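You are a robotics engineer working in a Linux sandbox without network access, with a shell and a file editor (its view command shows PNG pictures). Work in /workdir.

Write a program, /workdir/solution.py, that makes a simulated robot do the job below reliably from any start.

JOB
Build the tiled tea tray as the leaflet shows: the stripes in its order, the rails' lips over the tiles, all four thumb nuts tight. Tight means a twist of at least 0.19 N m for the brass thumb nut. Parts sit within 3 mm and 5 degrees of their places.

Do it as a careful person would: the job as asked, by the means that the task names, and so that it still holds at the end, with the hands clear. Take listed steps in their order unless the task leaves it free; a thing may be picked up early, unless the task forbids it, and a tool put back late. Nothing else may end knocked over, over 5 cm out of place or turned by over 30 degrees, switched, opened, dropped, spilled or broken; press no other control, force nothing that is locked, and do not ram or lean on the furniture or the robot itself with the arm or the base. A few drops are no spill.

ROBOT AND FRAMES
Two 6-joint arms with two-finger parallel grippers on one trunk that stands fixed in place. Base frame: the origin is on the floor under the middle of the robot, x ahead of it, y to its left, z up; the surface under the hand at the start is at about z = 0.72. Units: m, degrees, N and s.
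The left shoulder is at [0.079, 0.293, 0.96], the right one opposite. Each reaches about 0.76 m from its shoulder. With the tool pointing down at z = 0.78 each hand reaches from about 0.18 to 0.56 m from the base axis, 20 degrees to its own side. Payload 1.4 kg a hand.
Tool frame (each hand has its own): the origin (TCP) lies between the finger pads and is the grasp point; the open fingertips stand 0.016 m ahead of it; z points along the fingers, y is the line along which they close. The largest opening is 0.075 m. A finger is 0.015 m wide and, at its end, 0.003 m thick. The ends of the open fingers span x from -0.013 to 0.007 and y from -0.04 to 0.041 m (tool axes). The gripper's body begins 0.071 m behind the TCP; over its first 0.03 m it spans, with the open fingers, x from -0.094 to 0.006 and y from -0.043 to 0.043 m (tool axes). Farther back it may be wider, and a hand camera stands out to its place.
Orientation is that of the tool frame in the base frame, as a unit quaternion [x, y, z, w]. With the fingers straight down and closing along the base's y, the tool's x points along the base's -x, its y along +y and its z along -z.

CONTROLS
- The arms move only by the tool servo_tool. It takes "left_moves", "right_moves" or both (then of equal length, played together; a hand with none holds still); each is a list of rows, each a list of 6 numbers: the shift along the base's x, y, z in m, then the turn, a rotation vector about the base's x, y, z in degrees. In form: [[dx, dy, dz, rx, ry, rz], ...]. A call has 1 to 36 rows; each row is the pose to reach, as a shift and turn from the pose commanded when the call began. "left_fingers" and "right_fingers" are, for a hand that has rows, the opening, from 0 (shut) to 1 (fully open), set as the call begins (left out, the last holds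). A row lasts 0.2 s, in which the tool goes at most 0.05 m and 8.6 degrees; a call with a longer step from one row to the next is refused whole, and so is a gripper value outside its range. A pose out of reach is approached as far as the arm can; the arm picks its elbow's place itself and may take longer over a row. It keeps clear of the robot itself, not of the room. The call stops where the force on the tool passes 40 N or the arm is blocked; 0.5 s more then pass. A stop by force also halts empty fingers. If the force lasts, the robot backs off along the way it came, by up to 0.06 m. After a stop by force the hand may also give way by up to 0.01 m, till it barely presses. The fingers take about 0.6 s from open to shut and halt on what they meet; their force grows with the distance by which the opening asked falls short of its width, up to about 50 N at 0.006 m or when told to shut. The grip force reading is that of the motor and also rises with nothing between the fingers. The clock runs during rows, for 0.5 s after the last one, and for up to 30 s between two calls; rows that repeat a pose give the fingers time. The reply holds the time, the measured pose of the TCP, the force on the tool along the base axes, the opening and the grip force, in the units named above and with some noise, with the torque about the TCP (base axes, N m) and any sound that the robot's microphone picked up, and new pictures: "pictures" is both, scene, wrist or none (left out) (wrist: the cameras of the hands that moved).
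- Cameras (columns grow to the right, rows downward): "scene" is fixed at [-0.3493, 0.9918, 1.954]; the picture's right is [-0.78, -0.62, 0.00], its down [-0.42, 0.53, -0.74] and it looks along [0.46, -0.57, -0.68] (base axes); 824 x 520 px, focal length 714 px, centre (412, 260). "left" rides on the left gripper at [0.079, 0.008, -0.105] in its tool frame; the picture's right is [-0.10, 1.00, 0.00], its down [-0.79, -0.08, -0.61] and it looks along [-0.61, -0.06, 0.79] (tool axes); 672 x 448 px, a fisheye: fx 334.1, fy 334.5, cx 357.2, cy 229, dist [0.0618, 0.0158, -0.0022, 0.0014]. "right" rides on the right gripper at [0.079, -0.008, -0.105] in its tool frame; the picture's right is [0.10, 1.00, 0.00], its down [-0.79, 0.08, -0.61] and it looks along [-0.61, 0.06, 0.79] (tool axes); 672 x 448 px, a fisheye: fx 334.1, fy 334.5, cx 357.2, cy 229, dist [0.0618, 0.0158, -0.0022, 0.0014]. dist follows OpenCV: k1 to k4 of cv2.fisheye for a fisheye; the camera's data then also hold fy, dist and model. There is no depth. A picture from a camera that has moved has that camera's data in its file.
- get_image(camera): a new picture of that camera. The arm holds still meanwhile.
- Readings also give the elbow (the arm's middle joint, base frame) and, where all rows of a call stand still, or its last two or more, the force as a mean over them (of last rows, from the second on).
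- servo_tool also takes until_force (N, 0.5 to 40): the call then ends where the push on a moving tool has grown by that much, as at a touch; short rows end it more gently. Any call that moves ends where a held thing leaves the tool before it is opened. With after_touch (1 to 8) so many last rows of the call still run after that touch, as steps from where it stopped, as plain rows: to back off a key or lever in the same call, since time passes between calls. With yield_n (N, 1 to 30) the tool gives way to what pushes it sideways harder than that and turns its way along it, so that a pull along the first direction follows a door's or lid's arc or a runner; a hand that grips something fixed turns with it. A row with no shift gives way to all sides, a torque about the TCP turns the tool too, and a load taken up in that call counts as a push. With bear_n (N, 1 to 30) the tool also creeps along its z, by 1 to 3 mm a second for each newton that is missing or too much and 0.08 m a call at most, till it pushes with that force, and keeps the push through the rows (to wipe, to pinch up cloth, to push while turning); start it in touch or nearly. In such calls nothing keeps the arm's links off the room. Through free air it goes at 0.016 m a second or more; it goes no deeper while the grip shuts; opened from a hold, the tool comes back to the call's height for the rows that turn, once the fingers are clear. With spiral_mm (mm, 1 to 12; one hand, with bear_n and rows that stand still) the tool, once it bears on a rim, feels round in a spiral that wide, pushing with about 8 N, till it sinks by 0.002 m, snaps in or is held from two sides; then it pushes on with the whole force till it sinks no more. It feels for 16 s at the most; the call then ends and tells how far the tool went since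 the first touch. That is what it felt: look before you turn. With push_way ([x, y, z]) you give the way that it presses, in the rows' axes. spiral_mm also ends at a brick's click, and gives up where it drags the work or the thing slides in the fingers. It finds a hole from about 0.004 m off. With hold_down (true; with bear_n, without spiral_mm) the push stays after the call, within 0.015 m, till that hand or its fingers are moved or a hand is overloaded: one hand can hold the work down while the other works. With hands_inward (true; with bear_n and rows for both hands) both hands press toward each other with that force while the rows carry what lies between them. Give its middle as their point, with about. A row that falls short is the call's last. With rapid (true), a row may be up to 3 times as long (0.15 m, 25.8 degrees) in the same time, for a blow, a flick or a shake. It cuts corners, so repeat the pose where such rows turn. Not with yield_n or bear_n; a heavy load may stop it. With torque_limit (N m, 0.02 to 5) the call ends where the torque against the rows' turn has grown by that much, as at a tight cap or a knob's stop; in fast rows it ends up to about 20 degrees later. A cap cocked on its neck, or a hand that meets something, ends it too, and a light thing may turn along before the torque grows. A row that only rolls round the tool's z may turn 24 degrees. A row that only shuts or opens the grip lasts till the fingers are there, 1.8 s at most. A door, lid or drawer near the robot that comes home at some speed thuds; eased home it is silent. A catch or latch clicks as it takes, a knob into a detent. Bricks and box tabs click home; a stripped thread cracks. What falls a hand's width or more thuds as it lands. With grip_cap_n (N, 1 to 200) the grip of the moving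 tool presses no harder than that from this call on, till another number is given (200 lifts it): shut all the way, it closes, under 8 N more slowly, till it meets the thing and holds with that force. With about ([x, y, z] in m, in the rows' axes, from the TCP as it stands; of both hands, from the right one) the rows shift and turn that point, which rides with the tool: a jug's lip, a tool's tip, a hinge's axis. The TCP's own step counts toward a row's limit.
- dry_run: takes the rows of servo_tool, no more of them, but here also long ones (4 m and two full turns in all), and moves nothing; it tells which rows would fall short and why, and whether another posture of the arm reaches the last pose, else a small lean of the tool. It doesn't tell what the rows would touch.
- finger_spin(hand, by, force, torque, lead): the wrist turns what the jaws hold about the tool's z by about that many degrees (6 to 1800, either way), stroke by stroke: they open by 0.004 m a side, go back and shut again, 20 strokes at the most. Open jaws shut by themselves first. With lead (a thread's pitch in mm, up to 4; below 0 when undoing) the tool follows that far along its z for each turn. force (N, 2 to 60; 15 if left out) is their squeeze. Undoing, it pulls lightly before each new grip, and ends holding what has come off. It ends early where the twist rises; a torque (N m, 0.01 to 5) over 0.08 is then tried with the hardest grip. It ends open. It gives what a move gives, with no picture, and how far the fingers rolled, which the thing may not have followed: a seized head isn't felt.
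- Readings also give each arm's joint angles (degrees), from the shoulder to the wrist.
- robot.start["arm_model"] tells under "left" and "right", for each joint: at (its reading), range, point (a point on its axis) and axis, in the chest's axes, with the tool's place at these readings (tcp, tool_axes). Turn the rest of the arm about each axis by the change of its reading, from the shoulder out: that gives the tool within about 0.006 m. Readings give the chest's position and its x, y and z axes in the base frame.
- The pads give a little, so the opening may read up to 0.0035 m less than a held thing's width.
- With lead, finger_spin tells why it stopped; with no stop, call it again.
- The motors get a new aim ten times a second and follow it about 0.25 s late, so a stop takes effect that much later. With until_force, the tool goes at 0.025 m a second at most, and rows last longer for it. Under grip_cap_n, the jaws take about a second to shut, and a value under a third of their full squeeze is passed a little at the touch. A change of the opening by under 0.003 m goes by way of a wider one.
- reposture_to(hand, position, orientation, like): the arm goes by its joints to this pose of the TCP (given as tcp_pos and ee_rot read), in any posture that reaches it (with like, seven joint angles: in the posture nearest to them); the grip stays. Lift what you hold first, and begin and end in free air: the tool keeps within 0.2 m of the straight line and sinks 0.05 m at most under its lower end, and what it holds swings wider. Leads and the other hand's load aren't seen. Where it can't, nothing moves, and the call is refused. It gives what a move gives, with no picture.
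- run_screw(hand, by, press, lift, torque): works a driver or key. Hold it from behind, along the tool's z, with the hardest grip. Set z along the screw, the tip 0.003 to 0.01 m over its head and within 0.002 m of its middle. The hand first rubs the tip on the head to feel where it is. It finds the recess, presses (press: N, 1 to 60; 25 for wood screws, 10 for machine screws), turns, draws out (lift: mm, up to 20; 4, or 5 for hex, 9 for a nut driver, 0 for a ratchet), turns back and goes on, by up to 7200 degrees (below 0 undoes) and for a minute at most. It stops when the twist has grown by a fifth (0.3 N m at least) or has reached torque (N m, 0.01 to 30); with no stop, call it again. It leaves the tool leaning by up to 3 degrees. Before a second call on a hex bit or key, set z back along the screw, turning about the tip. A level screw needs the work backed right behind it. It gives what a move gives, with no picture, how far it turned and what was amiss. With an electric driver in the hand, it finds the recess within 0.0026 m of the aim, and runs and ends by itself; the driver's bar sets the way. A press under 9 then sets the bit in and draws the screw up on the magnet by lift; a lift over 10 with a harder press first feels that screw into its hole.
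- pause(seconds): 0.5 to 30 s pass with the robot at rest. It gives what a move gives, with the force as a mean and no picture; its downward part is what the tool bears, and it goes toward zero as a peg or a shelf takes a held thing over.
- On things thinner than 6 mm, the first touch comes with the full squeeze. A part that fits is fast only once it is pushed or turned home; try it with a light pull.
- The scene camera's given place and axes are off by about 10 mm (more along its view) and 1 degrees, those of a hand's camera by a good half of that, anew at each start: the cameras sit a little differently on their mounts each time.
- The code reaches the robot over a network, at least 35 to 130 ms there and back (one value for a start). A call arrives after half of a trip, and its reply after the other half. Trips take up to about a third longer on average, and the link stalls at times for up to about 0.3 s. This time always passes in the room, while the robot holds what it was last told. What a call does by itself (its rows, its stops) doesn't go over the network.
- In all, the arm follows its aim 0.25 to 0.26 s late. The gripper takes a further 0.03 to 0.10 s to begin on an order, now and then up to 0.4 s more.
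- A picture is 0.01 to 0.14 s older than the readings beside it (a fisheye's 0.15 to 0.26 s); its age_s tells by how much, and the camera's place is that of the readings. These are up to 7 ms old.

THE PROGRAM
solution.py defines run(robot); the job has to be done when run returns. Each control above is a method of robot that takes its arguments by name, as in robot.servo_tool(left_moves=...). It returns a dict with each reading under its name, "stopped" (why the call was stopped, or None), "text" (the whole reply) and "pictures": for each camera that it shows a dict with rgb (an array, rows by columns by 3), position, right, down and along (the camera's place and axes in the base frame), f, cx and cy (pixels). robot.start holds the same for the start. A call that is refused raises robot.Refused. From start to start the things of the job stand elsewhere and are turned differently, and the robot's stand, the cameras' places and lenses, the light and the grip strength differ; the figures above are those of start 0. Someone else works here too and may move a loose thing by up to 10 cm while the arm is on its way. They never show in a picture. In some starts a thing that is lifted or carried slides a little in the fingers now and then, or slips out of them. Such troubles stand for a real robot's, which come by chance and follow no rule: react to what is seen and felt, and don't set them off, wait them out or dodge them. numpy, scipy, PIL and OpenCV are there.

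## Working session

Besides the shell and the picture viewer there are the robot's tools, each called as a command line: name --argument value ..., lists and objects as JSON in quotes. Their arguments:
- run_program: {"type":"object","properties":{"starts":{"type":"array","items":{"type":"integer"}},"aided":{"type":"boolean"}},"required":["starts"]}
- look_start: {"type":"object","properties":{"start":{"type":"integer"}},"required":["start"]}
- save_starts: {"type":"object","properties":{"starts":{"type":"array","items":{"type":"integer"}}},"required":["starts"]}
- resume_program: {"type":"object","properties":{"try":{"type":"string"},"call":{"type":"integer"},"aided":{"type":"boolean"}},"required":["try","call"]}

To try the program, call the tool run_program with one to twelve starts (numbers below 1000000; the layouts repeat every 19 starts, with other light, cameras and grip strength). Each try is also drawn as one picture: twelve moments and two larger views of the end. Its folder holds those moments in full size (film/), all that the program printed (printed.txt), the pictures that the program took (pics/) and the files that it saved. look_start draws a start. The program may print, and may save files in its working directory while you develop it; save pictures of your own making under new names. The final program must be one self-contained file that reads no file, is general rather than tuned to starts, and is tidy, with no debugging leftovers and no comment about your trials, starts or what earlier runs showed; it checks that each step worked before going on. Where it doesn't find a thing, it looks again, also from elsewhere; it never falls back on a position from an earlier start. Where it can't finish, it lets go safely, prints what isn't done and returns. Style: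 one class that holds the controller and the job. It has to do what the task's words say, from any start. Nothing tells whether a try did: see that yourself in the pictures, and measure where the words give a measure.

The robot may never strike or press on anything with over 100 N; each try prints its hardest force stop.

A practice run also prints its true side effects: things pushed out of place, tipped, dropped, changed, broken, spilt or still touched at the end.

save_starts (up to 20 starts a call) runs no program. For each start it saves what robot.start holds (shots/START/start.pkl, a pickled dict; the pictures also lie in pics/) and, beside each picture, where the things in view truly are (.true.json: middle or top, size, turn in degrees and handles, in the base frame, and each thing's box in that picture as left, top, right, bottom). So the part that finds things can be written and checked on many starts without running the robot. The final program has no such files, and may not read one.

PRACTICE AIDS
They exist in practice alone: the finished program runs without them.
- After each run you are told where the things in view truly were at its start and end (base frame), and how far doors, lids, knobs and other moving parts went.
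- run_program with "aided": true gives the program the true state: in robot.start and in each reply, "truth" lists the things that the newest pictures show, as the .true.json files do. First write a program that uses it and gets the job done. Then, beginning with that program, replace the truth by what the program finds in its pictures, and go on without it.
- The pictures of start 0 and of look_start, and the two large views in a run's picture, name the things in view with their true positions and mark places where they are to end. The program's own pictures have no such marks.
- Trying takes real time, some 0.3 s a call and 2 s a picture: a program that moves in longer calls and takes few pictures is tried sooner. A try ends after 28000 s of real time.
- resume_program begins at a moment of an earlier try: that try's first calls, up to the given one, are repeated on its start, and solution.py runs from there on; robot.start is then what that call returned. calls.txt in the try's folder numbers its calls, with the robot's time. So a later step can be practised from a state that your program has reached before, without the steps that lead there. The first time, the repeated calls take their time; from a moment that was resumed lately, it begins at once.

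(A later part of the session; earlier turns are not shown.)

```bash
cd /workdir && cat src/a_geometry.py src/b_kit.py src/d_arm.py
```

```text
"""Builds the tiled tea tray: twelve tiles, two rails, two handle bars and four thumb nuts.

Parts are found and measured by fitting their outlines to the hand cameras' pictures.  The
arms' readings are corrected by a model that is fitted to pictures of the board at the start,
and again locally at every look.  Lengths are in m, angles in rad.
"""
import itertools
from types import SimpleNamespace as Record

import cv2
import numpy as np

MM, DEG = 0.001, np.pi / 180
TABLE = 0.72
SIDES = ('left', 'right')
UP = np.array([0.0, 0.0, 1.0])


# ---------------------------------------------------------------- poses (4 x 4 matrices)

def rigid(shift=(0, 0, 0), turn=(0, 0, 0)):
    pose = np.eye(4)
    pose[:3, :3] = cv2.Rodrigues(np.array(turn, float))[0]
    pose[:3, 3] = shift
    return pose


def flat_pose(x, y, z, yaw):
    return rigid((x, y, z), (0, 0, yaw))


def inverse(pose):
    out = np.eye(4)
    out[:3, :3] = pose[:3, :3].T
    out[:3, 3] = -pose[:3, :3].T @ pose[:3, 3]
    return out


def apply(pose, points):
    return np.asarray(points) @ pose[:3, :3].T + pose[:3, 3]


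def nudged(pose, step, pivot=None):
    """The pose shifted by step[:3] and turned by step[3:] about the pivot (its own origin)."""
    pivot = pose[:3, 3] if pivot is None else pivot
    motion = rigid(turn=step[3:])
    motion[:3, 3] = pivot + step[:3] - motion[:3, :3] @ pivot
    return motion @ pose


def difference(goal, pose, pivot=None):
    """The step with which nudged() takes the pose to the goal."""
    pivot, motion = pose[:3, 3] if pivot is None else pivot, goal @ inverse(pose)
    return np.r_[apply(motion, pivot) - pivot, cv2.Rodrigues(motion[:3, :3])[0].ravel()]


def raised(pose, height):
    return rigid(height * UP) @ pose


def yaw_of(pose):
    return np.arctan2(pose[1, 0], pose[0, 0])


def wrap(angle, period=2 * np.pi):
    return (angle + period / 2) % period - period / 2


def norm(vectors):
    return np.linalg.norm(vectors, axis=-1)


def unit(vectors):
    return vectors / np.maximum(norm(vectors), 1e-12)[..., None]


def without(things, *unwanted):
    return [thing for thing in things if not any(thing is other for other in unwanted)]


def frame(axes, origin):
    """A pose from three roughly orthogonal axes."""
    u, _, vt = np.linalg.svd(np.array(axes, float).T)
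    pose = rigid(origin)
    pose[:3, :3] = u @ vt
    return pose


def quaternion_pose(position, quaternion):
    vector, w = np.array(quaternion[:3], float), quaternion[3]
    return rigid(position, unit(vector) * 2 * np.arctan2(norm(vector), w))


# ---------------------------------------------------------------- the kit
# A part's frame has its origin in the middle of its underside, x along its length and z up.
# Colours are log brightness, pink against green and blue against yellow, relative to the table's wood.

COLOURS = {'walnut': (-0.75, 0.17, -0.02), 'mat': (-0.62, -0.24, 0.11), 'brass': (-0.5, -0.43, -0.9),
           'white': (0.33, 0.04, 0.20), 'beige': (0.08, 0.01, -0.05), 'grey': (-0.02, 0.05, 0.26),
           'black': (-1.05, 0.06, 0.20)}
WIDTHS = {'white': 0.030, 'beige': 0.030, 'grey': 0.016, 'black': 0.016}
STRIPES = ('white', 'grey', 'white', 'black', 'beige', 'black',
           'white', 'grey', 'beige', 'grey', 'white', 'black')  # the leaflet's, left to right
KIT = [('tile', colour) for colour in STRIPES] + [('rail', None)] * 2 + [('bar', None)] * 2 + [('nut', None)] * 4
TILE_LENGTH, TILE_HEIGHT = 0.140, 0.010
POCKET, FLOOR, FRAME_TOP = 0.282, 0.010, 0.013
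STUD_U, STUD_V, STUD_TOP, STUD_RADIUS = 0.153, 0.0825, 0.052, 0.0025
STUDS = [(u * STUD_U, v * STUD_V) for u in (-1, 1) for v in (-1, 1)]
RAIL_HEIGHT, BAR_HEIGHT = 0.014, 0.012
NUT_RADIUS, NUT_HEIGHT, NUT_RIM = 0.0128, 0.012, 0.009
MAT_HEIGHT = 0.008
HOLES = {'rail': (-STUD_U, STUD_U), 'bar': (-STUD_V, STUD_V), 'nut': (0.0,)}
CATCH = {'rail': 0.0018, 'bar': 0.0023, 'nut': 0.0013}  # how far off a hole still finds a stud's pointed tip


def polygon(corners, z, drop, colour, group=0):
    """Samples along a face's outline, given anticlockwise, with a wall of that drop below it.

    A row is: point (3), outward normal (3), drop, colour (3), group.  Sides along x are in
    the given group, sides along y in the next; negative groups are faint edges."""
    corners, rows = np.array(corners, float), []
    for a, b, wall in zip(corners, np.roll(corners, -1, 0), np.broadcast_to(drop, len(corners))):
        length, way = norm(b - a), unit(b - a)
        if length > 0.008:
            for s in np.linspace(0.0025, length - 0.0025, int(max(5, length / 0.008))):
                rows.append([*(a + s * way), z, way[1], -way[0], 0, wall, *COLOURS[colour],
                             group + (abs(way[1]) > 0.7)])
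    return np.array(rows)


def rectangle(half_x, half_y, y=0.0):
    return [(-half_x, y - half_y), (half_x, y - half_y), (half_x, y + half_y), (-half_x, y + half_y)]


def circle(x, y, z, radius, drop, colour, group, count=10):
    """Samples on a rim, as polygon() gives them; a negative radius makes it a hole."""
    return np.array([[x + radius * np.cos(a), y + radius * np.sin(a), z, np.cos(a), np.sin(a), 0,
                      drop, *COLOURS[colour], group] for a in np.arange(count) * 2 * np.pi / count])


def box(half_x, half_y, low, high, x=0.0, y=0.0):
    return [(x - half_x, y - half_y, low), (x + half_x, y + half_y, high)]


def make_part(kind, colour=None, pose=None):
    """A part of the kit, with its outline (for seeing) and its boxes (for hiding and touching).
    Its play is by how many mm its pose may be off."""
    if kind == 'tile':
        size = (TILE_LENGTH, WIDTHS[colour], TILE_HEIGHT)
        outline = [polygon(rectangle(size[0] / 2, size[1] / 2), size[2], size[2], colour)]
        boxes = [box(size[0] / 2, size[1] / 2, 0, size[2])]
    elif kind == 'rail':
        size, end, lip, side = (0.330, 0.023, RAIL_HEIGHT), 0.165, 0.141, 0.0115
        corners = [(-end, -side), (end, -side), (end, side), (lip, side), (lip, side + 0.005),
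                   (-lip, side + 0.005), (-lip, side), (-end, side)]
        drops = np.where(np.arange(8) == 4, 0.006, RAIL_HEIGHT)
        outline = [polygon(corners, RAIL_HEIGHT, drops, 'walnut')]
        outline += [circle(x, 0, RAIL_HEIGHT, -0.00355, 0, 'walnut', 2) for x in (-STUD_U, STUD_U)]
        boxes = [box(end, side, 0, RAIL_HEIGHT), box(lip, 0.0025, 0.008, RAIL_HEIGHT, y=side + 0.0025)]
    elif kind == 'bar':
        size = (0.188, 0.023, BAR_HEIGHT)
        outline = [polygon(rectangle(0.094, 0.0115), BAR_HEIGHT, BAR_HEIGHT, 'walnut')]
        outline += [circle(x, 0, BAR_HEIGHT, -0.0039, 0, 'walnut', 2) for x in (-STUD_V, STUD_V)]
        boxes = [box(0.094, 0.0115, 0, BAR_HEIGHT), box(0.045, 0.004, 0.033, 0.041)]
        boxes += [box(0.004, 0.004, BAR_HEIGHT, 0.041, x=x) for x in (-0.042, 0.042)]
    elif kind == 'nut':
        size = (2 * NUT_RADIUS, 2 * NUT_RADIUS, NUT_HEIGHT)
        outline = [circle(0, 0, NUT_HEIGHT, NUT_RADIUS, NUT_RIM, 'brass', 0, 24),
                   circle(0, 0, NUT_HEIGHT, -0.0029, 0, 'brass', 1, 8)]
        boxes = [box(x * NUT_RADIUS, y * NUT_RADIUS, 0, NUT_HEIGHT) for x, y in ((0.9, 0.42), (0.42, 0.9), (0.7, 0.7))]
    else:
        size = (0.330, 0.188, FRAME_TOP)
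        outline = [polygon(rectangle(0.165, 0.094), FRAME_TOP, FRAME_TOP, 'walnut'),
                   polygon(rectangle(0.035, 0.009, y=-0.056), FLOOR + 0.0002, 0, 'white', 2),
                   polygon(rectangle(0.141, 0.071)[::-1], FRAME_TOP, FRAME_TOP - FLOOR, 'walnut', -2)]
        outline += [circle(x, y, STUD_TOP, STUD_RADIUS, 0, 'brass', -1, 12) for x, y in STUDS]
        boxes = [box(0.165, 0.094, 0, FLOOR)]
        boxes += [box(0.165, 0.0115, 0, FRAME_TOP, y=y) for y in (-STUD_V, STUD_V)]
        boxes += [box(0.012, 0.094, 0, FRAME_TOP, x=x) for x in (-STUD_U, STUD_U)]
        boxes += [box(STUD_RADIUS, STUD_RADIUS, FLOOR, STUD_TOP, x, y) for x, y in STUDS]
    return Record(kind=kind, colour=colour, size=np.array(size), outline=np.vstack(outline),
                  boxes=np.array(boxes), pose=pose, place=None, merit=0.0,
                  play=0.0 if kind == 'board' else 1.5)


def stripe_place(index):
    """A tile's pose on the board; the pocket's slack is shared between the gaps and the two ends."""
    widths = [WIDTHS[colour] for colour in STRIPES]
    u = sum(widths[:index]) + widths[index] / 2 - sum(widths) / 2 + (index - 5.5) * 0.35 * MM
    return flat_pose(u, 0, FLOOR, np.pi / 2)

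# ---------------------------------------------------------------- the arms
# Joints: azimuth, shoulder, elbow, wrist pitch, wrist lean and roll.  All of this takes stacks.

DOWN = np.diag([-1.0, 1.0, -1.0, 1.0])
SHOULDER_OUT, UPPER_ARM, FOREARM, ELBOW_STRAIGHT = 0.020, 0.264, 0.2522, 13.75 * DEG
WRIST, HAND, TCP_ASIDE = 0.0739, 0.1665, 0.0442
JOINT_LOW = np.array([-120, -12, 27, -60, -60, -113]) * DEG
JOINT_HIGH = np.array([120, 105, 152, 82, 60, 113]) * DEG
# Spread of an arm's errors: joint offsets, wrist sag, pose of its foot and of its tool, arm sag.
ARM_ERRORS = np.r_[np.full(6, 3.5 * DEG), 0.5 * DEG, 0.3 * DEG, np.full(3, 0.01), np.full(3, 0.6 * DEG),
                   np.full(3, 0.002), np.full(3, 0.4 * DEG), np.full(2, 0.6 * DEG)]


def about(axis, angle):
    angle = np.asarray(angle, float)
    pose = np.tile(np.eye(4), angle.shape + (1, 1))
    i, j = (axis + 1) % 3, (axis + 2) % 3
    pose[..., i, i] = pose[..., j, j] = np.cos(angle)
    pose[..., j, i], pose[..., i, j] = np.sin(angle), -np.sin(angle)
    return pose


def tool_pose(position, yaw=0.0, tilt=0.0, lean=0.0):
    """Fingers down; tilt points them away from the camera, lean to one side."""
    return rigid(position) @ about(2, yaw) @ about(0, lean) @ about(1, -tilt) @ DOWN


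def forward(joints):
    """The tool's pose in the frame of the arm's foot."""
    azimuth, shoulder, elbow, pitch, lean, roll = np.moveaxis(joints, -1, 0)
    return (about(2, azimuth) @ rigid((SHOULDER_OUT, 0, 0)) @ about(1, shoulder) @ rigid((0, 0, UPPER_ARM))
            @ about(1, elbow - ELBOW_STRAIGHT) @ rigid((0, 0, FOREARM)) @ about(1, pitch + ELBOW_STRAIGHT - np.pi)
            @ rigid((0, 0, -WRIST)) @ about(0, lean) @ about(2, roll) @ rigid((-TCP_ASIDE, 0, -HAND)) @ DOWN)


def backward(pose):
    """The joints for a tool pose.  Out of reach, the elbow goes on past straight."""
    wrist = pose[..., :3, 3] - TCP_ASIDE * pose[..., :3, 0] - HAND * pose[..., :3, 2]
    azimuth = np.arctan2(wrist[..., 1], wrist[..., 0])
    turn = about(2, -azimuth) @ pose @ DOWN
    slant = np.arctan2(turn[..., 0, 2], turn[..., 2, 2])
    out = norm(wrist[..., :2]) + WRIST * np.sin(slant) - SHOULDER_OUT
    up = wrist[..., 2] + WRIST * np.cos(slant)
    cosine = (out ** 2 + up ** 2 - UPPER_ARM ** 2 - FOREARM ** 2) / (2 * UPPER_ARM * FOREARM)
    bend = np.arccos(np.clip(cosine, -1, 1)) - 3 * np.maximum(cosine - 1, 0)
    shoulder = np.arctan2(out, up) - np.arctan2(FOREARM * np.sin(bend), UPPER_ARM + FOREARM * np.cos(bend))
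    elbow = bend + ELBOW_STRAIGHT
    return np.stack([azimuth, shoulder, elbow, slant + np.pi - shoulder - elbow,
                     -np.arcsin(np.clip(turn[..., 1, 2], -1, 1)), np.arctan2(turn[..., 1, 0], turn[..., 1, 1])], -1)


def joint_offsets(errors, joints):
    offsets = np.zeros_like(joints) + errors[:6]
    upper, fore = np.sin(joints[..., 1]), np.sin(joints[..., 1:3].sum(-1) - ELBOW_STRAIGHT)
    hand = np.sin(joints[..., 1:4].sum(-1))
    offsets[..., 1] += errors[20] * (upper + 0.6 * fore + 0.15 * hand - 1)
    offsets[..., 2] += errors[21] * (fore + 0.25 * hand - 1)
    offsets[..., 3] += errors[6] * hand
    offsets[..., 4] -= errors[7] * np.sin(joints[..., 4])
    return offsets


def true_tool(foot, errors, read):
    """Where the tool truly is when it reads like that."""
    joints = backward(inverse(foot) @ read)
    return (foot @ rigid(errors[8:11], errors[11:14]) @ forward(joints + joint_offsets(errors, joints))
            @ rigid(errors[14:17], errors[17:20]))


def joints_for(foot, errors, tool):
    """The joints, as read and as they truly are, that put the tool there."""
    joints = backward(inverse(foot @ rigid(errors[8:11], errors[11:14])) @ tool
                      @ inverse(rigid(errors[14:17], errors[17:20])))
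    return joints - joint_offsets(errors, joints), joints


def joint_room(joints):
    """The least distance of any joint from its limit; negative beyond it."""
    return np.minimum(joints - JOINT_LOW, JOINT_HIGH - joints).min(-1)


def stand_room(foot, read):
    """How far the gripper and its camera stay from the box round the robot's stand, which no arm enters."""
    x, y, z = np.moveaxis(read[..., :3, :] @ np.array([(-0.037, 0, -0.057, 1), (0.086, 0, -0.133, 1)]).T, -2, 0)
    beyond = np.maximum(np.stack([x - 0.142, np.abs(y) - 0.417, z - foot[2, 3] + 0.106], -1), 0)
    return (norm(beyond) - (0.09, 0.035)).min(-1)


def path_between(start, goal, pace):
    """Poses for the rows of a move, in the foot's frame.  The wrist swings round the foot, so that
    the way stays within reach, and a level load stays level."""
    def numbers(pose):
        wrist = pose[:3, 3] - TCP_ASIDE * pose[:3, 0] - HAND * pose[:3, 2]
        azimuth = np.arctan2(wrist[1], wrist[0])
        turn = about(2, -azimuth) @ pose @ DOWN
        return np.array([azimuth, norm(wrist[:2]), pose[2, 3], np.arctan2(-turn[0, 1], turn[1, 1]),
                         np.arctan2(turn[2, 0], turn[2, 2]), np.arcsin(turn[2, 1])])

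    def pose_at(share):
        azimuth, radius, height, yaw, tilt, lean = first + share * (last - first)
        pose = tool_pose((0, 0, 0), azimuth + yaw, tilt, lean)
        pose[:3, 3] = radius * about(2, azimuth)[:3, 0] + TCP_ASIDE * pose[:3, 0] + HAND * pose[:3, 2]
        pose[2, 3] = height
        drawn_in = np.tile(pose, (100, 1, 1))
        drawn_in[:, :3, 3] -= np.outer(0.002 * np.arange(100), about(2, azimuth)[:3, 0])
        joints = backward(drawn_in)
        joints = joints[np.argmax(joints[:, 2] > JOINT_LOW[2] - 7 * DEG)]
        pose = forward(np.clip(joints, JOINT_LOW - 7 * DEG, JOINT_HIGH + 4 * DEG))
        return raised(pose, height - pose[2, 3])

    first, last = numbers(start), numbers(goal)
    count = 6
    for margin in (1.0, 1.1, 1.1):
        poses = [pose_at(share) for share in np.linspace(0, 1, count + 1)]
        steps = np.array([difference(b, a) for a, b in zip(poses, poses[1:])])
        longest = max(norm(steps[:, :3]).max() / 0.044, norm(steps[:, 3:]).max() / (7.5 * DEG), 1e-6) / pace
        if margin > 1 and longest < margin:
            break
        count = int(np.ceil(count * longest))
    return [pose_at((index + 1) / count) for index in range(count)]
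```

```bash
cd /workdir && cat src/c_vision.py
```

```text
# ---------------------------------------------------------------- pictures

FINGER_Z = np.array([-68, -50, -40, -30, -20, -10, -5, 0, 4, 8, 12, 16]) * MM
FINGER_THICKNESS = np.array([31, 23.7, 19.6, 15.45, 11.25, 7.25, 6.5, 5.6, 4.9, 4.2, 3.5, 2.7]) * MM
FINGER_BACK = -np.array([80, 65, 56.5, 47.4, 38.6, 29.7, 25.1, 20.7, 16.9, 12.2, 7.7, 3.2]) * MM
FINGER_FRONT, TIP = 0.006, 0.016
CONTRAST = np.array([[0.3, 0.4, 0.3], [1.6, -1.6, 0.0], [0.0, -1.2, 1.2]], np.float32)


def camera_pose(picture):
    return frame([picture['right'], picture['down'], picture['along']], picture['position'])


def make_view(picture, pose, wood):
    """A picture with its lens, its camera's pose and the colour that the table has in it."""
    image = cv2.GaussianBlur(np.asarray(picture['rgb']), (0, 0), 0.6)
    return Record(image=image, wood=np.asarray(wood, np.float32), pose=pose,
                  focal=np.array([picture['f'], picture.get('fy', picture['f'])]),
                  centre=np.array([picture['cx'], picture['cy']]), dist=picture.get('dist'),
                  clear=np.ones(image.shape[:2], np.uint8))


def to_pixels(view, local):
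    """Pixels of points given in the camera's frame."""
    if view.dist is None:
        return local[..., :2] / np.maximum(local[..., 2:], 1e-3) * view.focal + view.centre
    radius = np.maximum(np.hypot(local[..., 0], local[..., 1]), 1e-9)
    angle, k = np.minimum(np.arctan2(radius, local[..., 2]), 1.6), view.dist
    square = angle * angle
    bent = angle * (1 + square * (k[0] + square * (k[1] + square * (k[2] + square * k[3]))))
    return local[..., :2] * (bent / radius)[..., None] * view.focal + view.centre


def project(view, points):
    return to_pixels(view, (points - view.pose[:3, 3]) @ view.pose[:3, :3])


def sample(image, pixels, nearest=False):
    """The image's values at any array of pixels; zero outside of it."""
    grid = pixels.astype(np.float32).reshape(len(pixels), -1, 2)
    values = cv2.remap(image, grid, None, cv2.INTER_NEAREST if nearest else cv2.INTER_LINEAR)
    return values.reshape(pixels.shape[:-1] + image.shape[2:])


def balanced(view, rgb):
    """Colours scaled so that the table's wood is 1 in each channel."""
    return (rgb.astype(np.float32) + 4) / view.wood


def log_colour(rgb):
    logs = np.log(np.maximum(rgb, 0.01))
    return logs @ np.array([[0, 1, 0], [1, -1.7, 0.7], [0, -1, 1]], np.float32).T


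def likeness(colour, wanted, spread=(0.7, 0.07, 0.2)):
    """From 0 to 1: how like the wanted log colour these are, in light or in shadow."""
    scaled = (colour - np.asarray(wanted, np.float32)) / np.asarray(spread, np.float32)
    return np.exp(-0.5 * (scaled * scaled).sum(-1))


def mask_hand(view, tool, gap):
    """Marks the pixels that the hand's own fingers and body cover."""
    front = np.full_like(FINGER_Z, FINGER_FRONT)
    hulls = [[(x, y, z) for x in (-0.09, FINGER_FRONT) for y in np.linspace(-0.05, 0.05, 9)
              for z in (-0.066, -0.11)]]
    for side in (-1, 1):
        hulls.append(np.vstack([np.c_[x, side * (gap / 2 + y), FINGER_Z] for x, y in
                                ((front, 0 * front), (FINGER_BACK, 0 * front), (front, FINGER_THICKNESS))]))
    covered = np.zeros_like(view.clear)
    for hull in hulls:
        pixels = np.round(project(view, apply(tool, hull))).astype(np.int32)
        cv2.fillConvexPoly(covered, cv2.convexHull(pixels), 1)
    covered[[0, -1]] = covered[:, [0, -1]] = 1
    view.clear = 1 - cv2.dilate(covered, np.ones((7, 7), np.uint8))


def mask_part(view, part):
    """Marks the pixels that a part covers."""
    covered = np.zeros_like(view.clear)
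    for low, high in part.boxes:
        cuts = np.linspace(low[0], high[0], 2 + int((high[0] - low[0]) / 0.03))
        for ends in zip(cuts, cuts[1:]):
            corners = apply(part.pose, list(itertools.product(ends, (low[1], high[1]), (low[2], high[2]))))
            cv2.fillConvexPoly(covered, cv2.convexHull(np.round(project(view, corners)).astype(np.int32)), 1)
    view.clear = view.clear * (1 - cv2.dilate(covered, np.ones((7, 7), np.uint8)))


def hidden(points, eye, parts):
    """Which of the points lie behind a part's box, as seen from the eye."""
    frames = np.array([inverse(part.pose) for part in parts for _ in part.boxes])
    boxes = np.concatenate([part.boxes for part in parts])
    start = points @ frames[:, :3, :3].transpose(0, 2, 1) + frames[:, None, :3, 3]
    ray = (frames[:, :3, :3] @ eye + frames[:, :3, 3])[:, None] - start + 1e-9
    low, high = (boxes[:, :1] + 3e-4 - start) / ray, (boxes[:, 1:] - 3e-4 - start) / ray
    enter, leave = np.minimum(low, high).max(-1), np.maximum(low, high).min(-1)
    return ((leave > np.maximum(enter, 0)) & (enter < 1)).any(0)


def visible_outline(view, part, others):
    """The samples of a part's edges that the view shows, in the base frame."""
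    rows, eye = part.outline, apply(inverse(part.pose), view.pose[:3, 3])
    top, out, drop = rows[:, :3], rows[:, 3:6], rows[:, 6:7]
    along = np.cross(UP, out)
    across = eye - top - ((eye - top) * along).sum(1)[:, None] * along
    wall = np.maximum(view.focal[0] * drop[:, 0] * (unit(across) * out).sum(1) / norm(eye - top), 0)
    thin, wide = wall < 3, wall >= 3
    points = [top - 0.4 * drop * UP * (thin & (wall > 0))[:, None], (top - drop * UP)[wide]]
    tangents, inward = [along, along[wide]], [-out, np.tile(UP, (wide.sum(), 1))]
    noise = [np.where(thin, 0.4 + 0.3 * wall, 0.5), np.full(wide.sum(), 0.9)]
    colours, groups = [rows[:, 7:10], rows[wide, 7:10]], [rows[:, 10], np.full(wide.sum(), -1)]
    if part.kind == 'board':
        for stud in STUDS:
            sight = np.r_[eye[:2] - stud, 0]
            if norm(sight) > 0.3 * (eye[2] - STUD_TOP):
                side = np.repeat([[1], [-1]], 7, 0) * unit(np.cross(UP, sight))
                heights = np.tile(np.linspace(FRAME_TOP + 0.004, STUD_TOP - 0.004, 7), 2)
                points.append(np.r_[stud, 0] + heights[:, None] * UP + STUD_RADIUS * side)
                tangents.append(np.tile(UP, (14, 1)))
                inward.append(-side)
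                noise.append(np.full(14, 0.5))
                colours.append(np.tile(COLOURS['brass'], (14, 1)))
                groups.append(np.full(14, 4))
    points, turn = apply(part.pose, np.vstack(points)), part.pose[:3, :3].T
    inward, groups = np.vstack(inward) @ turn, np.concatenate(groups)
    keep = sample(view.clear, project(view, points), True) > 0
    if keep.any():
        close = [other for other in others if norm(other.pose[:3, 3] - part.pose[:3, 3])
                 < (other.size[0] + part.size[0]) / 2 + 4 * other.boxes[..., 2].max()]
        keep[keep] = ~hidden((points - MM * inward * (groups == 4)[:, None])[keep], view.pose[:3, 3], [part, *close])
    return Record(points=points[keep], tangents=np.vstack(tangents)[keep] @ turn,
                  inward=inward[keep], noise=np.concatenate(noise)[keep],
                  colours=np.vstack(colours)[keep], groups=groups[keep])


def find_edges(view, edge, reach):
    """Looks across each sample, by so many pixels, and notes the strongest steps of colour."""
    offsets = np.vstack([np.zeros(3), np.eye(3) * 1e-4])[:, None]
    pixels, *shifted = project(view, edge.points + offsets)
    slopes = np.stack([(other - pixels) / 1e-4 for other in shifted], -1)
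    along = unit(np.einsum('nij,nj->ni', slopes, edge.tangents))
    across = np.c_[-along[:, 1], along[:, 0]]
    slope = np.einsum('ni,nij->nj', across, slopes)
    outward = -np.sign((slope * edge.inward).sum(1))[:, None]
    across, edge.slope = across * outward, slope * outward
    steps = np.arange(-reach - 2.5, reach + 2.6, 0.5)
    line = pixels[:, None] + steps[:, None] * across[:, None]
    profile = sum(balanced(view, sample(view.image, line + k * along[:, None])) for k in (-1.5, 0, 1.5)) / 3
    jump = norm((profile[:, 4:] - profile[:, :-4]) @ CONTRAST.T)
    before, here, after = jump[:, 2:-4], jump[:, 3:-3], jump[:, 4:-2]
    contrast = here / (profile[:, :-10].mean(-1) / 2 + profile[:, 10:].mean(-1) / 2 + 0.15)
    spread = np.where(edge.colours[:, None, 2:] < -0.5, (1.0, 0.3, 0.45), (1.0, 0.09, 0.3))
    own = likeness(log_colour(profile[:, :-10]), edge.colours[:, None], spread)
    strength = (here >= before) * (here > after) * contrast ** 2 / (contrast ** 2 + 0.012)
    strength *= (0.35 + 0.65 * own) * sample(view.clear, line[:, 5:-5], True)
    place = steps[5:-5] + 0.25 * (after - before) / np.maximum(2 * here - before - after, 1e-9)
    best = np.argsort(-strength, 1)[:, :2 + int(reach) // 3]
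    edge.peaks, edge.strength = np.take_along_axis(place, best, 1), np.take_along_axis(strength, best, 1)
    return edge


def measure(view, part, others, reach):
    """The part's edges in the view; None if it is out of sight or too far off to tell much."""
    if norm(view.pose[:3, 3] - part.pose[:3, 3]) > 0.42 + 0.6 * part.size[0]:
        return None
    edge = visible_outline(view, part, others)
    return find_edges(view, edge, reach) if len(edge.points) else None


def response(edge, pivot):
    """How far, in pixels, each sample moves across its edge for a step of nudged()."""
    return np.c_[edge.slope, np.cross(edge.points - pivot, edge.slope)]


def agreement(edge, width, shift=0.0):
    """For each sample: the weight of the best step near it, and where that step lies."""
    weight = edge.strength * np.exp(-0.5 * ((edge.peaks - shift) / width) ** 2)
    best = weight.argmax(1)[:, None]
    return np.take_along_axis(weight, best, 1)[:, 0], np.take_along_axis(edge.peaks, best, 1)[:, 0]


def best_guess(score, size, count=300, rounds=5):
    """Maximises score(guesses, round) over a vector with a standard normal prior, by sampling."""
    random = np.random.default_rng(0)
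    guesses = random.normal(size=(3 * count, size)) * random.uniform(0.2, 1.3, (3 * count, 1))
    for index in range(rounds):
        best = guesses[np.argsort(-score(guesses, index))[:12]]
        jitter = random.normal(size=(count, size)) * (random.random((count, size)) < 0.7)
        guesses = np.vstack([best, best[random.integers(12, size=count)] + jitter * 0.5 * 0.55 ** index])
    return best[0]


def search_step(edges, pivot, freedom, reach):
    """The step, within the freedom (columns of standard deviations), that best meets the edges."""
    moves = np.vstack([response(edge, pivot) for edge in edges]) @ freedom
    grid = np.arange(-reach - 2, reach + 2.1, 0.5)
    rows = np.arange(len(moves)) * len(grid)

    def score(guesses, index):
        width = max(1.0, 0.2 * reach * 0.7 ** index)
        table = np.vstack([(edge.strength[:, :, None] * np.exp(
            -0.5 * ((edge.peaks[:, :, None] - grid) / width) ** 2)).max(1) for edge in edges])
        cells = np.clip((guesses @ moves.T - grid[0]) * 2 + 0.5, 0, len(grid) - 1).astype(int)
        return table.ravel()[cells + rows].sum(1) - 0.4 * (guesses ** 2).sum(1)

    return freedom @ best_guess(score, freedom.shape[1])


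def movable(thing, freedom, pivot=None, expected=None):
    """A view or part that a fit may move, by its freedom, from the pose that is expected of it."""
    pivot = thing.pose[:3, 3].copy() if pivot is None else pivot
    return thing, freedom, pivot, thing.pose if expected is None else expected


def polish(views, parts, free, others=(), widths=(1.6, 1.1, 0.9)):
    """Moves the movable views and parts till the outlines lie on the edges.
    Returns the information matrix of the fit."""
    starts = np.cumsum([0] + [freedom.shape[1] for _, freedom, _, _ in free])
    total = np.concatenate([np.linalg.pinv(freedom) @ difference(thing.pose, origin, pivot)
                            for thing, freedom, pivot, origin in free])
    for width in widths:
        information, pull = np.eye(len(total)), -total
        for view in views:
            for part in parts:
                edge = measure(view, part, [p for p in (*parts, *others) if p is not part], 3)
                if edge is None:
                    continue
                weight, offset = agreement(edge, width)
                weight = weight / (edge.noise ** 2 * 2)
                rows = np.zeros((len(weight), len(total)))
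                for (thing, freedom, pivot, _), start in zip(free, starts):
                    if thing is view or thing is part:
                        sign = -1 if thing is view else 1
                        rows[:, start:start + freedom.shape[1]] = sign * response(edge, pivot) @ freedom
                information += rows.T @ (rows * weight[:, None])
                pull += rows.T @ (weight * offset)
        total = total + np.linalg.solve(information, pull)
        for (thing, freedom, pivot, origin), start in zip(free, starts):
            thing.pose = nudged(origin, freedom @ total[start:start + freedom.shape[1]], pivot)
    return information


def freedom_of(*deviations, axes=np.eye(3)):
    """Columns for the shifts (mm) and turns (degrees) that are not zero, along the given axes."""
    scaled = np.kron(np.eye(2), axes[:3, :3]) * np.array(deviations) * np.repeat([MM, DEG], 3)
    return scaled[:, np.array(deviations) > 0]


def support(views, part, others=(), width=1.3):
    """How well each group of a part's edges is seen where it is expected: {group: (share, count)}."""
    edges = [edge for edge in (measure(view, part, others, 3) for view in views) if edge]
    if not edges:
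        return {}
    weight = np.concatenate([agreement(edge, width * edge.noise[:, None] / 0.45)[0] for edge in edges])
    groups = np.concatenate([edge.groups for edge in edges])
    return {int(g): (weight[groups == g].mean(), int((groups == g).sum())) for g in np.unique(groups) if g >= 0}


def register(view, anchors, others, freedom, pivot, reach):
    """Moves the view, within its freedom, till the anchors' outlines lie on its edges.
    Returns how well they then do, from 0 to 1, or None if too little of them is in sight."""
    def edges(reach):
        return list(filter(None, (measure(view, thing, without(others, thing), reach) for thing in anchors)))

    found, camera = edges(reach), movable(view, freedom, pivot)
    if sum(len(edge.points) for edge in found) < 20:
        return None
    view.pose = nudged(view.pose, -search_step(found, pivot, freedom, reach), pivot)
    polish([view], anchors, [camera], without(others, *anchors), (2.0, 1.2))
    weights = np.concatenate([[0.0]] + [agreement(edge, 1.3)[0][edge.groups >= 0] for edge in edges(3)])
    return weights.mean()


def wood_colour(picture):
    """The table's colour in a picture: the commonest bright, warm colour."""
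    rgb = np.asarray(picture['rgb'], np.float32)[::3, ::3].reshape(-1, 3) + 4
    colour = log_colour(rgb)
    warm = (np.abs(colour[:, 2] + 0.37) < 0.17) & (np.abs(colour[:, 1] + 0.07) < 0.13)
    warm &= colour[:, 0] > np.percentile(colour[warm, 0], 80) - 0.3
    return np.median(rgb[warm], 0)


def ground_grid(low, high, z, step):
    xs, ys = np.arange(low[0], high[0], step), np.arange(low[1], high[1], step)
    return np.stack(np.broadcast_arrays(xs[:, None], ys[None, :], z), -1)


def walnut_in(colour):
    return likeness(colour, COLOURS['walnut'], (0.8, 0.07, 0.28))


def lock_on_board(view, board, freedom):
    """Moves a view that may be far off, till the board lies on the walnut patch nearest to it.
    Returns the information matrix of the view's pose and how well the board's edges then show."""
    patches = (walnut_in(log_colour(balanced(view, cv2.GaussianBlur(view.image, (0, 0), 1.2)))) > 0.3).astype(np.uint8) * view.clear
    patches = cv2.connectedComponents(cv2.morphologyEx(patches, cv2.MORPH_OPEN, np.ones((5, 5))))[1]
    inner = apply(board.pose, ground_grid((-0.15, -0.08), (0.151, 0.081), FLOOR, 0.01))
    hits = np.bincount(sample(patches.astype(np.float32), project(view, inner), True).astype(int).ravel())
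    if len(hits) < 2:
        return None, 0.0
    patch = (patches == 1 + hits[1:].argmax()).astype(np.uint8)
    patch = cv2.fillConvexPoly(patch, cv2.convexHull(cv2.findNonZero(patch)), 1)
    border = (patch - cv2.erode(patch, np.ones((3, 3)))) * cv2.erode(view.clear, np.ones((13, 13)))
    inward = cv2.distanceTransform(1 - border, cv2.DIST_L2, 5) * (2.0 * patch - 1).astype(np.float32)
    origin, pivot, total = view.pose, view.pose[:3, 3].copy(), np.zeros(freedom.shape[1])
    for width in (40, 40, 30, 20, 14, 10, 7, 5, 4, 3):
        edge = measure(view, board, [], 1)
        if edge is None:
            return None, 0.0
        offset = sample(inward, project(view, edge.points))
        weight = np.isin(edge.groups, (0, 1)) / (width ** 2 + offset ** 2)
        rows = -response(edge, pivot) @ freedom
        total += np.linalg.solve(np.eye(len(total)) + rows.T @ (rows * weight[:, None]),
                                 rows.T @ (weight * offset) - total)
        view.pose = nudged(origin, freedom @ total, pivot)
    edge, middle = measure(view, board, [], 7), board.pose[:3, 3]
    if edge is None:
        return None, 0.0
    view.pose = nudged(view.pose, -search_step([edge], middle, freedom_of(2, 2, 2, 0.7, 0.7, 0.4), 7), middle)
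    freedom = freedom_of(10, 10, 10, 3, 3, 3)
    information = polish([view], [board], [movable(view, freedom)], widths=(2, 1.5, 1.1, 0.9))
    shares = [share for share, _ in support([view], board).values()]
    scale = np.linalg.inv(freedom)
    return scale.T @ information @ scale, np.mean(shares) if len(shares) > 3 else 0.0


def finger_outline(gap):
    """The edges of the open fingers that their camera sees, in the tool's frame."""
    points, tangents, inward = [], [], []
    for side in (-1, 1):
        z = np.linspace(-0.048, 0.0145, 40)
        thickness, back = np.interp(z, FINGER_Z, FINGER_THICKNESS), np.interp(z, FINGER_Z, FINGER_BACK)
        curves = [(np.c_[np.full(40, FINGER_FRONT), side * (gap / 2 + thickness), z], (0, -side, 0)),
                  (np.c_[back, side * (gap / 2 - 0.0004 + 0.0554 * (TIP - z)), z][6:], (1, 0, 0)),
                  (np.array([(FINGER_FRONT, side * (gap / 2 + y), TIP) for y in np.linspace(0.001, 0.002, 5)]),
                   (0, 0, -1))]
        for curve, way in curves:
            points.append(curve)
            tangents.append(unit(np.gradient(curve, axis=0)))
            inward.append(np.tile(way, (len(curve), 1)))
    points = np.vstack(points)
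    return Record(points=points, tangents=np.vstack(tangents), inward=np.vstack(inward),
                  colours=np.tile((-1.7, 0.04, 0.2), (len(points), 1)))


def fit_mount(view, gap):
    """The camera's true pose in the tool's frame.  The view is a mean of pictures with open
    fingers, and its pose the nominal mount."""
    edge, nominal = finger_outline(gap), view.pose
    shade = cv2.GaussianBlur(np.clip(np.log(balanced(view, view.image)[..., 0]), -1.7, -0.7), (0, 0), 2)
    inside, outside = (edge.points + d * edge.inward for d in (0.0015, -0.0025))
    shifts = np.eye(3) * 0.008

    def score(guesses, _):
        moved = (guesses @ shifts)[:, None]
        step = sample(shade, project(view, outside - moved)) - sample(shade, project(view, inside - moved))
        return step.sum(1) - 0.5 * (guesses ** 2).sum(1)

    freedom = freedom_of(10, 10, 10, 0.5, 0.5, 0.5)
    total = np.r_[best_guess(score, 3, 400, 6) @ shifts / 0.010, 0, 0, 0]
    for width in (4, 3, 2, 1.5, 1, 1):
        view.pose = nudged(nominal, freedom @ total)
        weight, offset = agreement(find_edges(view, edge, 2 * width + 1), width)
        rows = -response(edge, view.pose[:3, 3]) @ freedom
        total += np.linalg.solve(np.eye(6) + rows.T @ (rows * weight[:, None]), rows.T @ (weight * offset) - total)
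    return nudged(nominal, freedom @ total), weight.mean()
```

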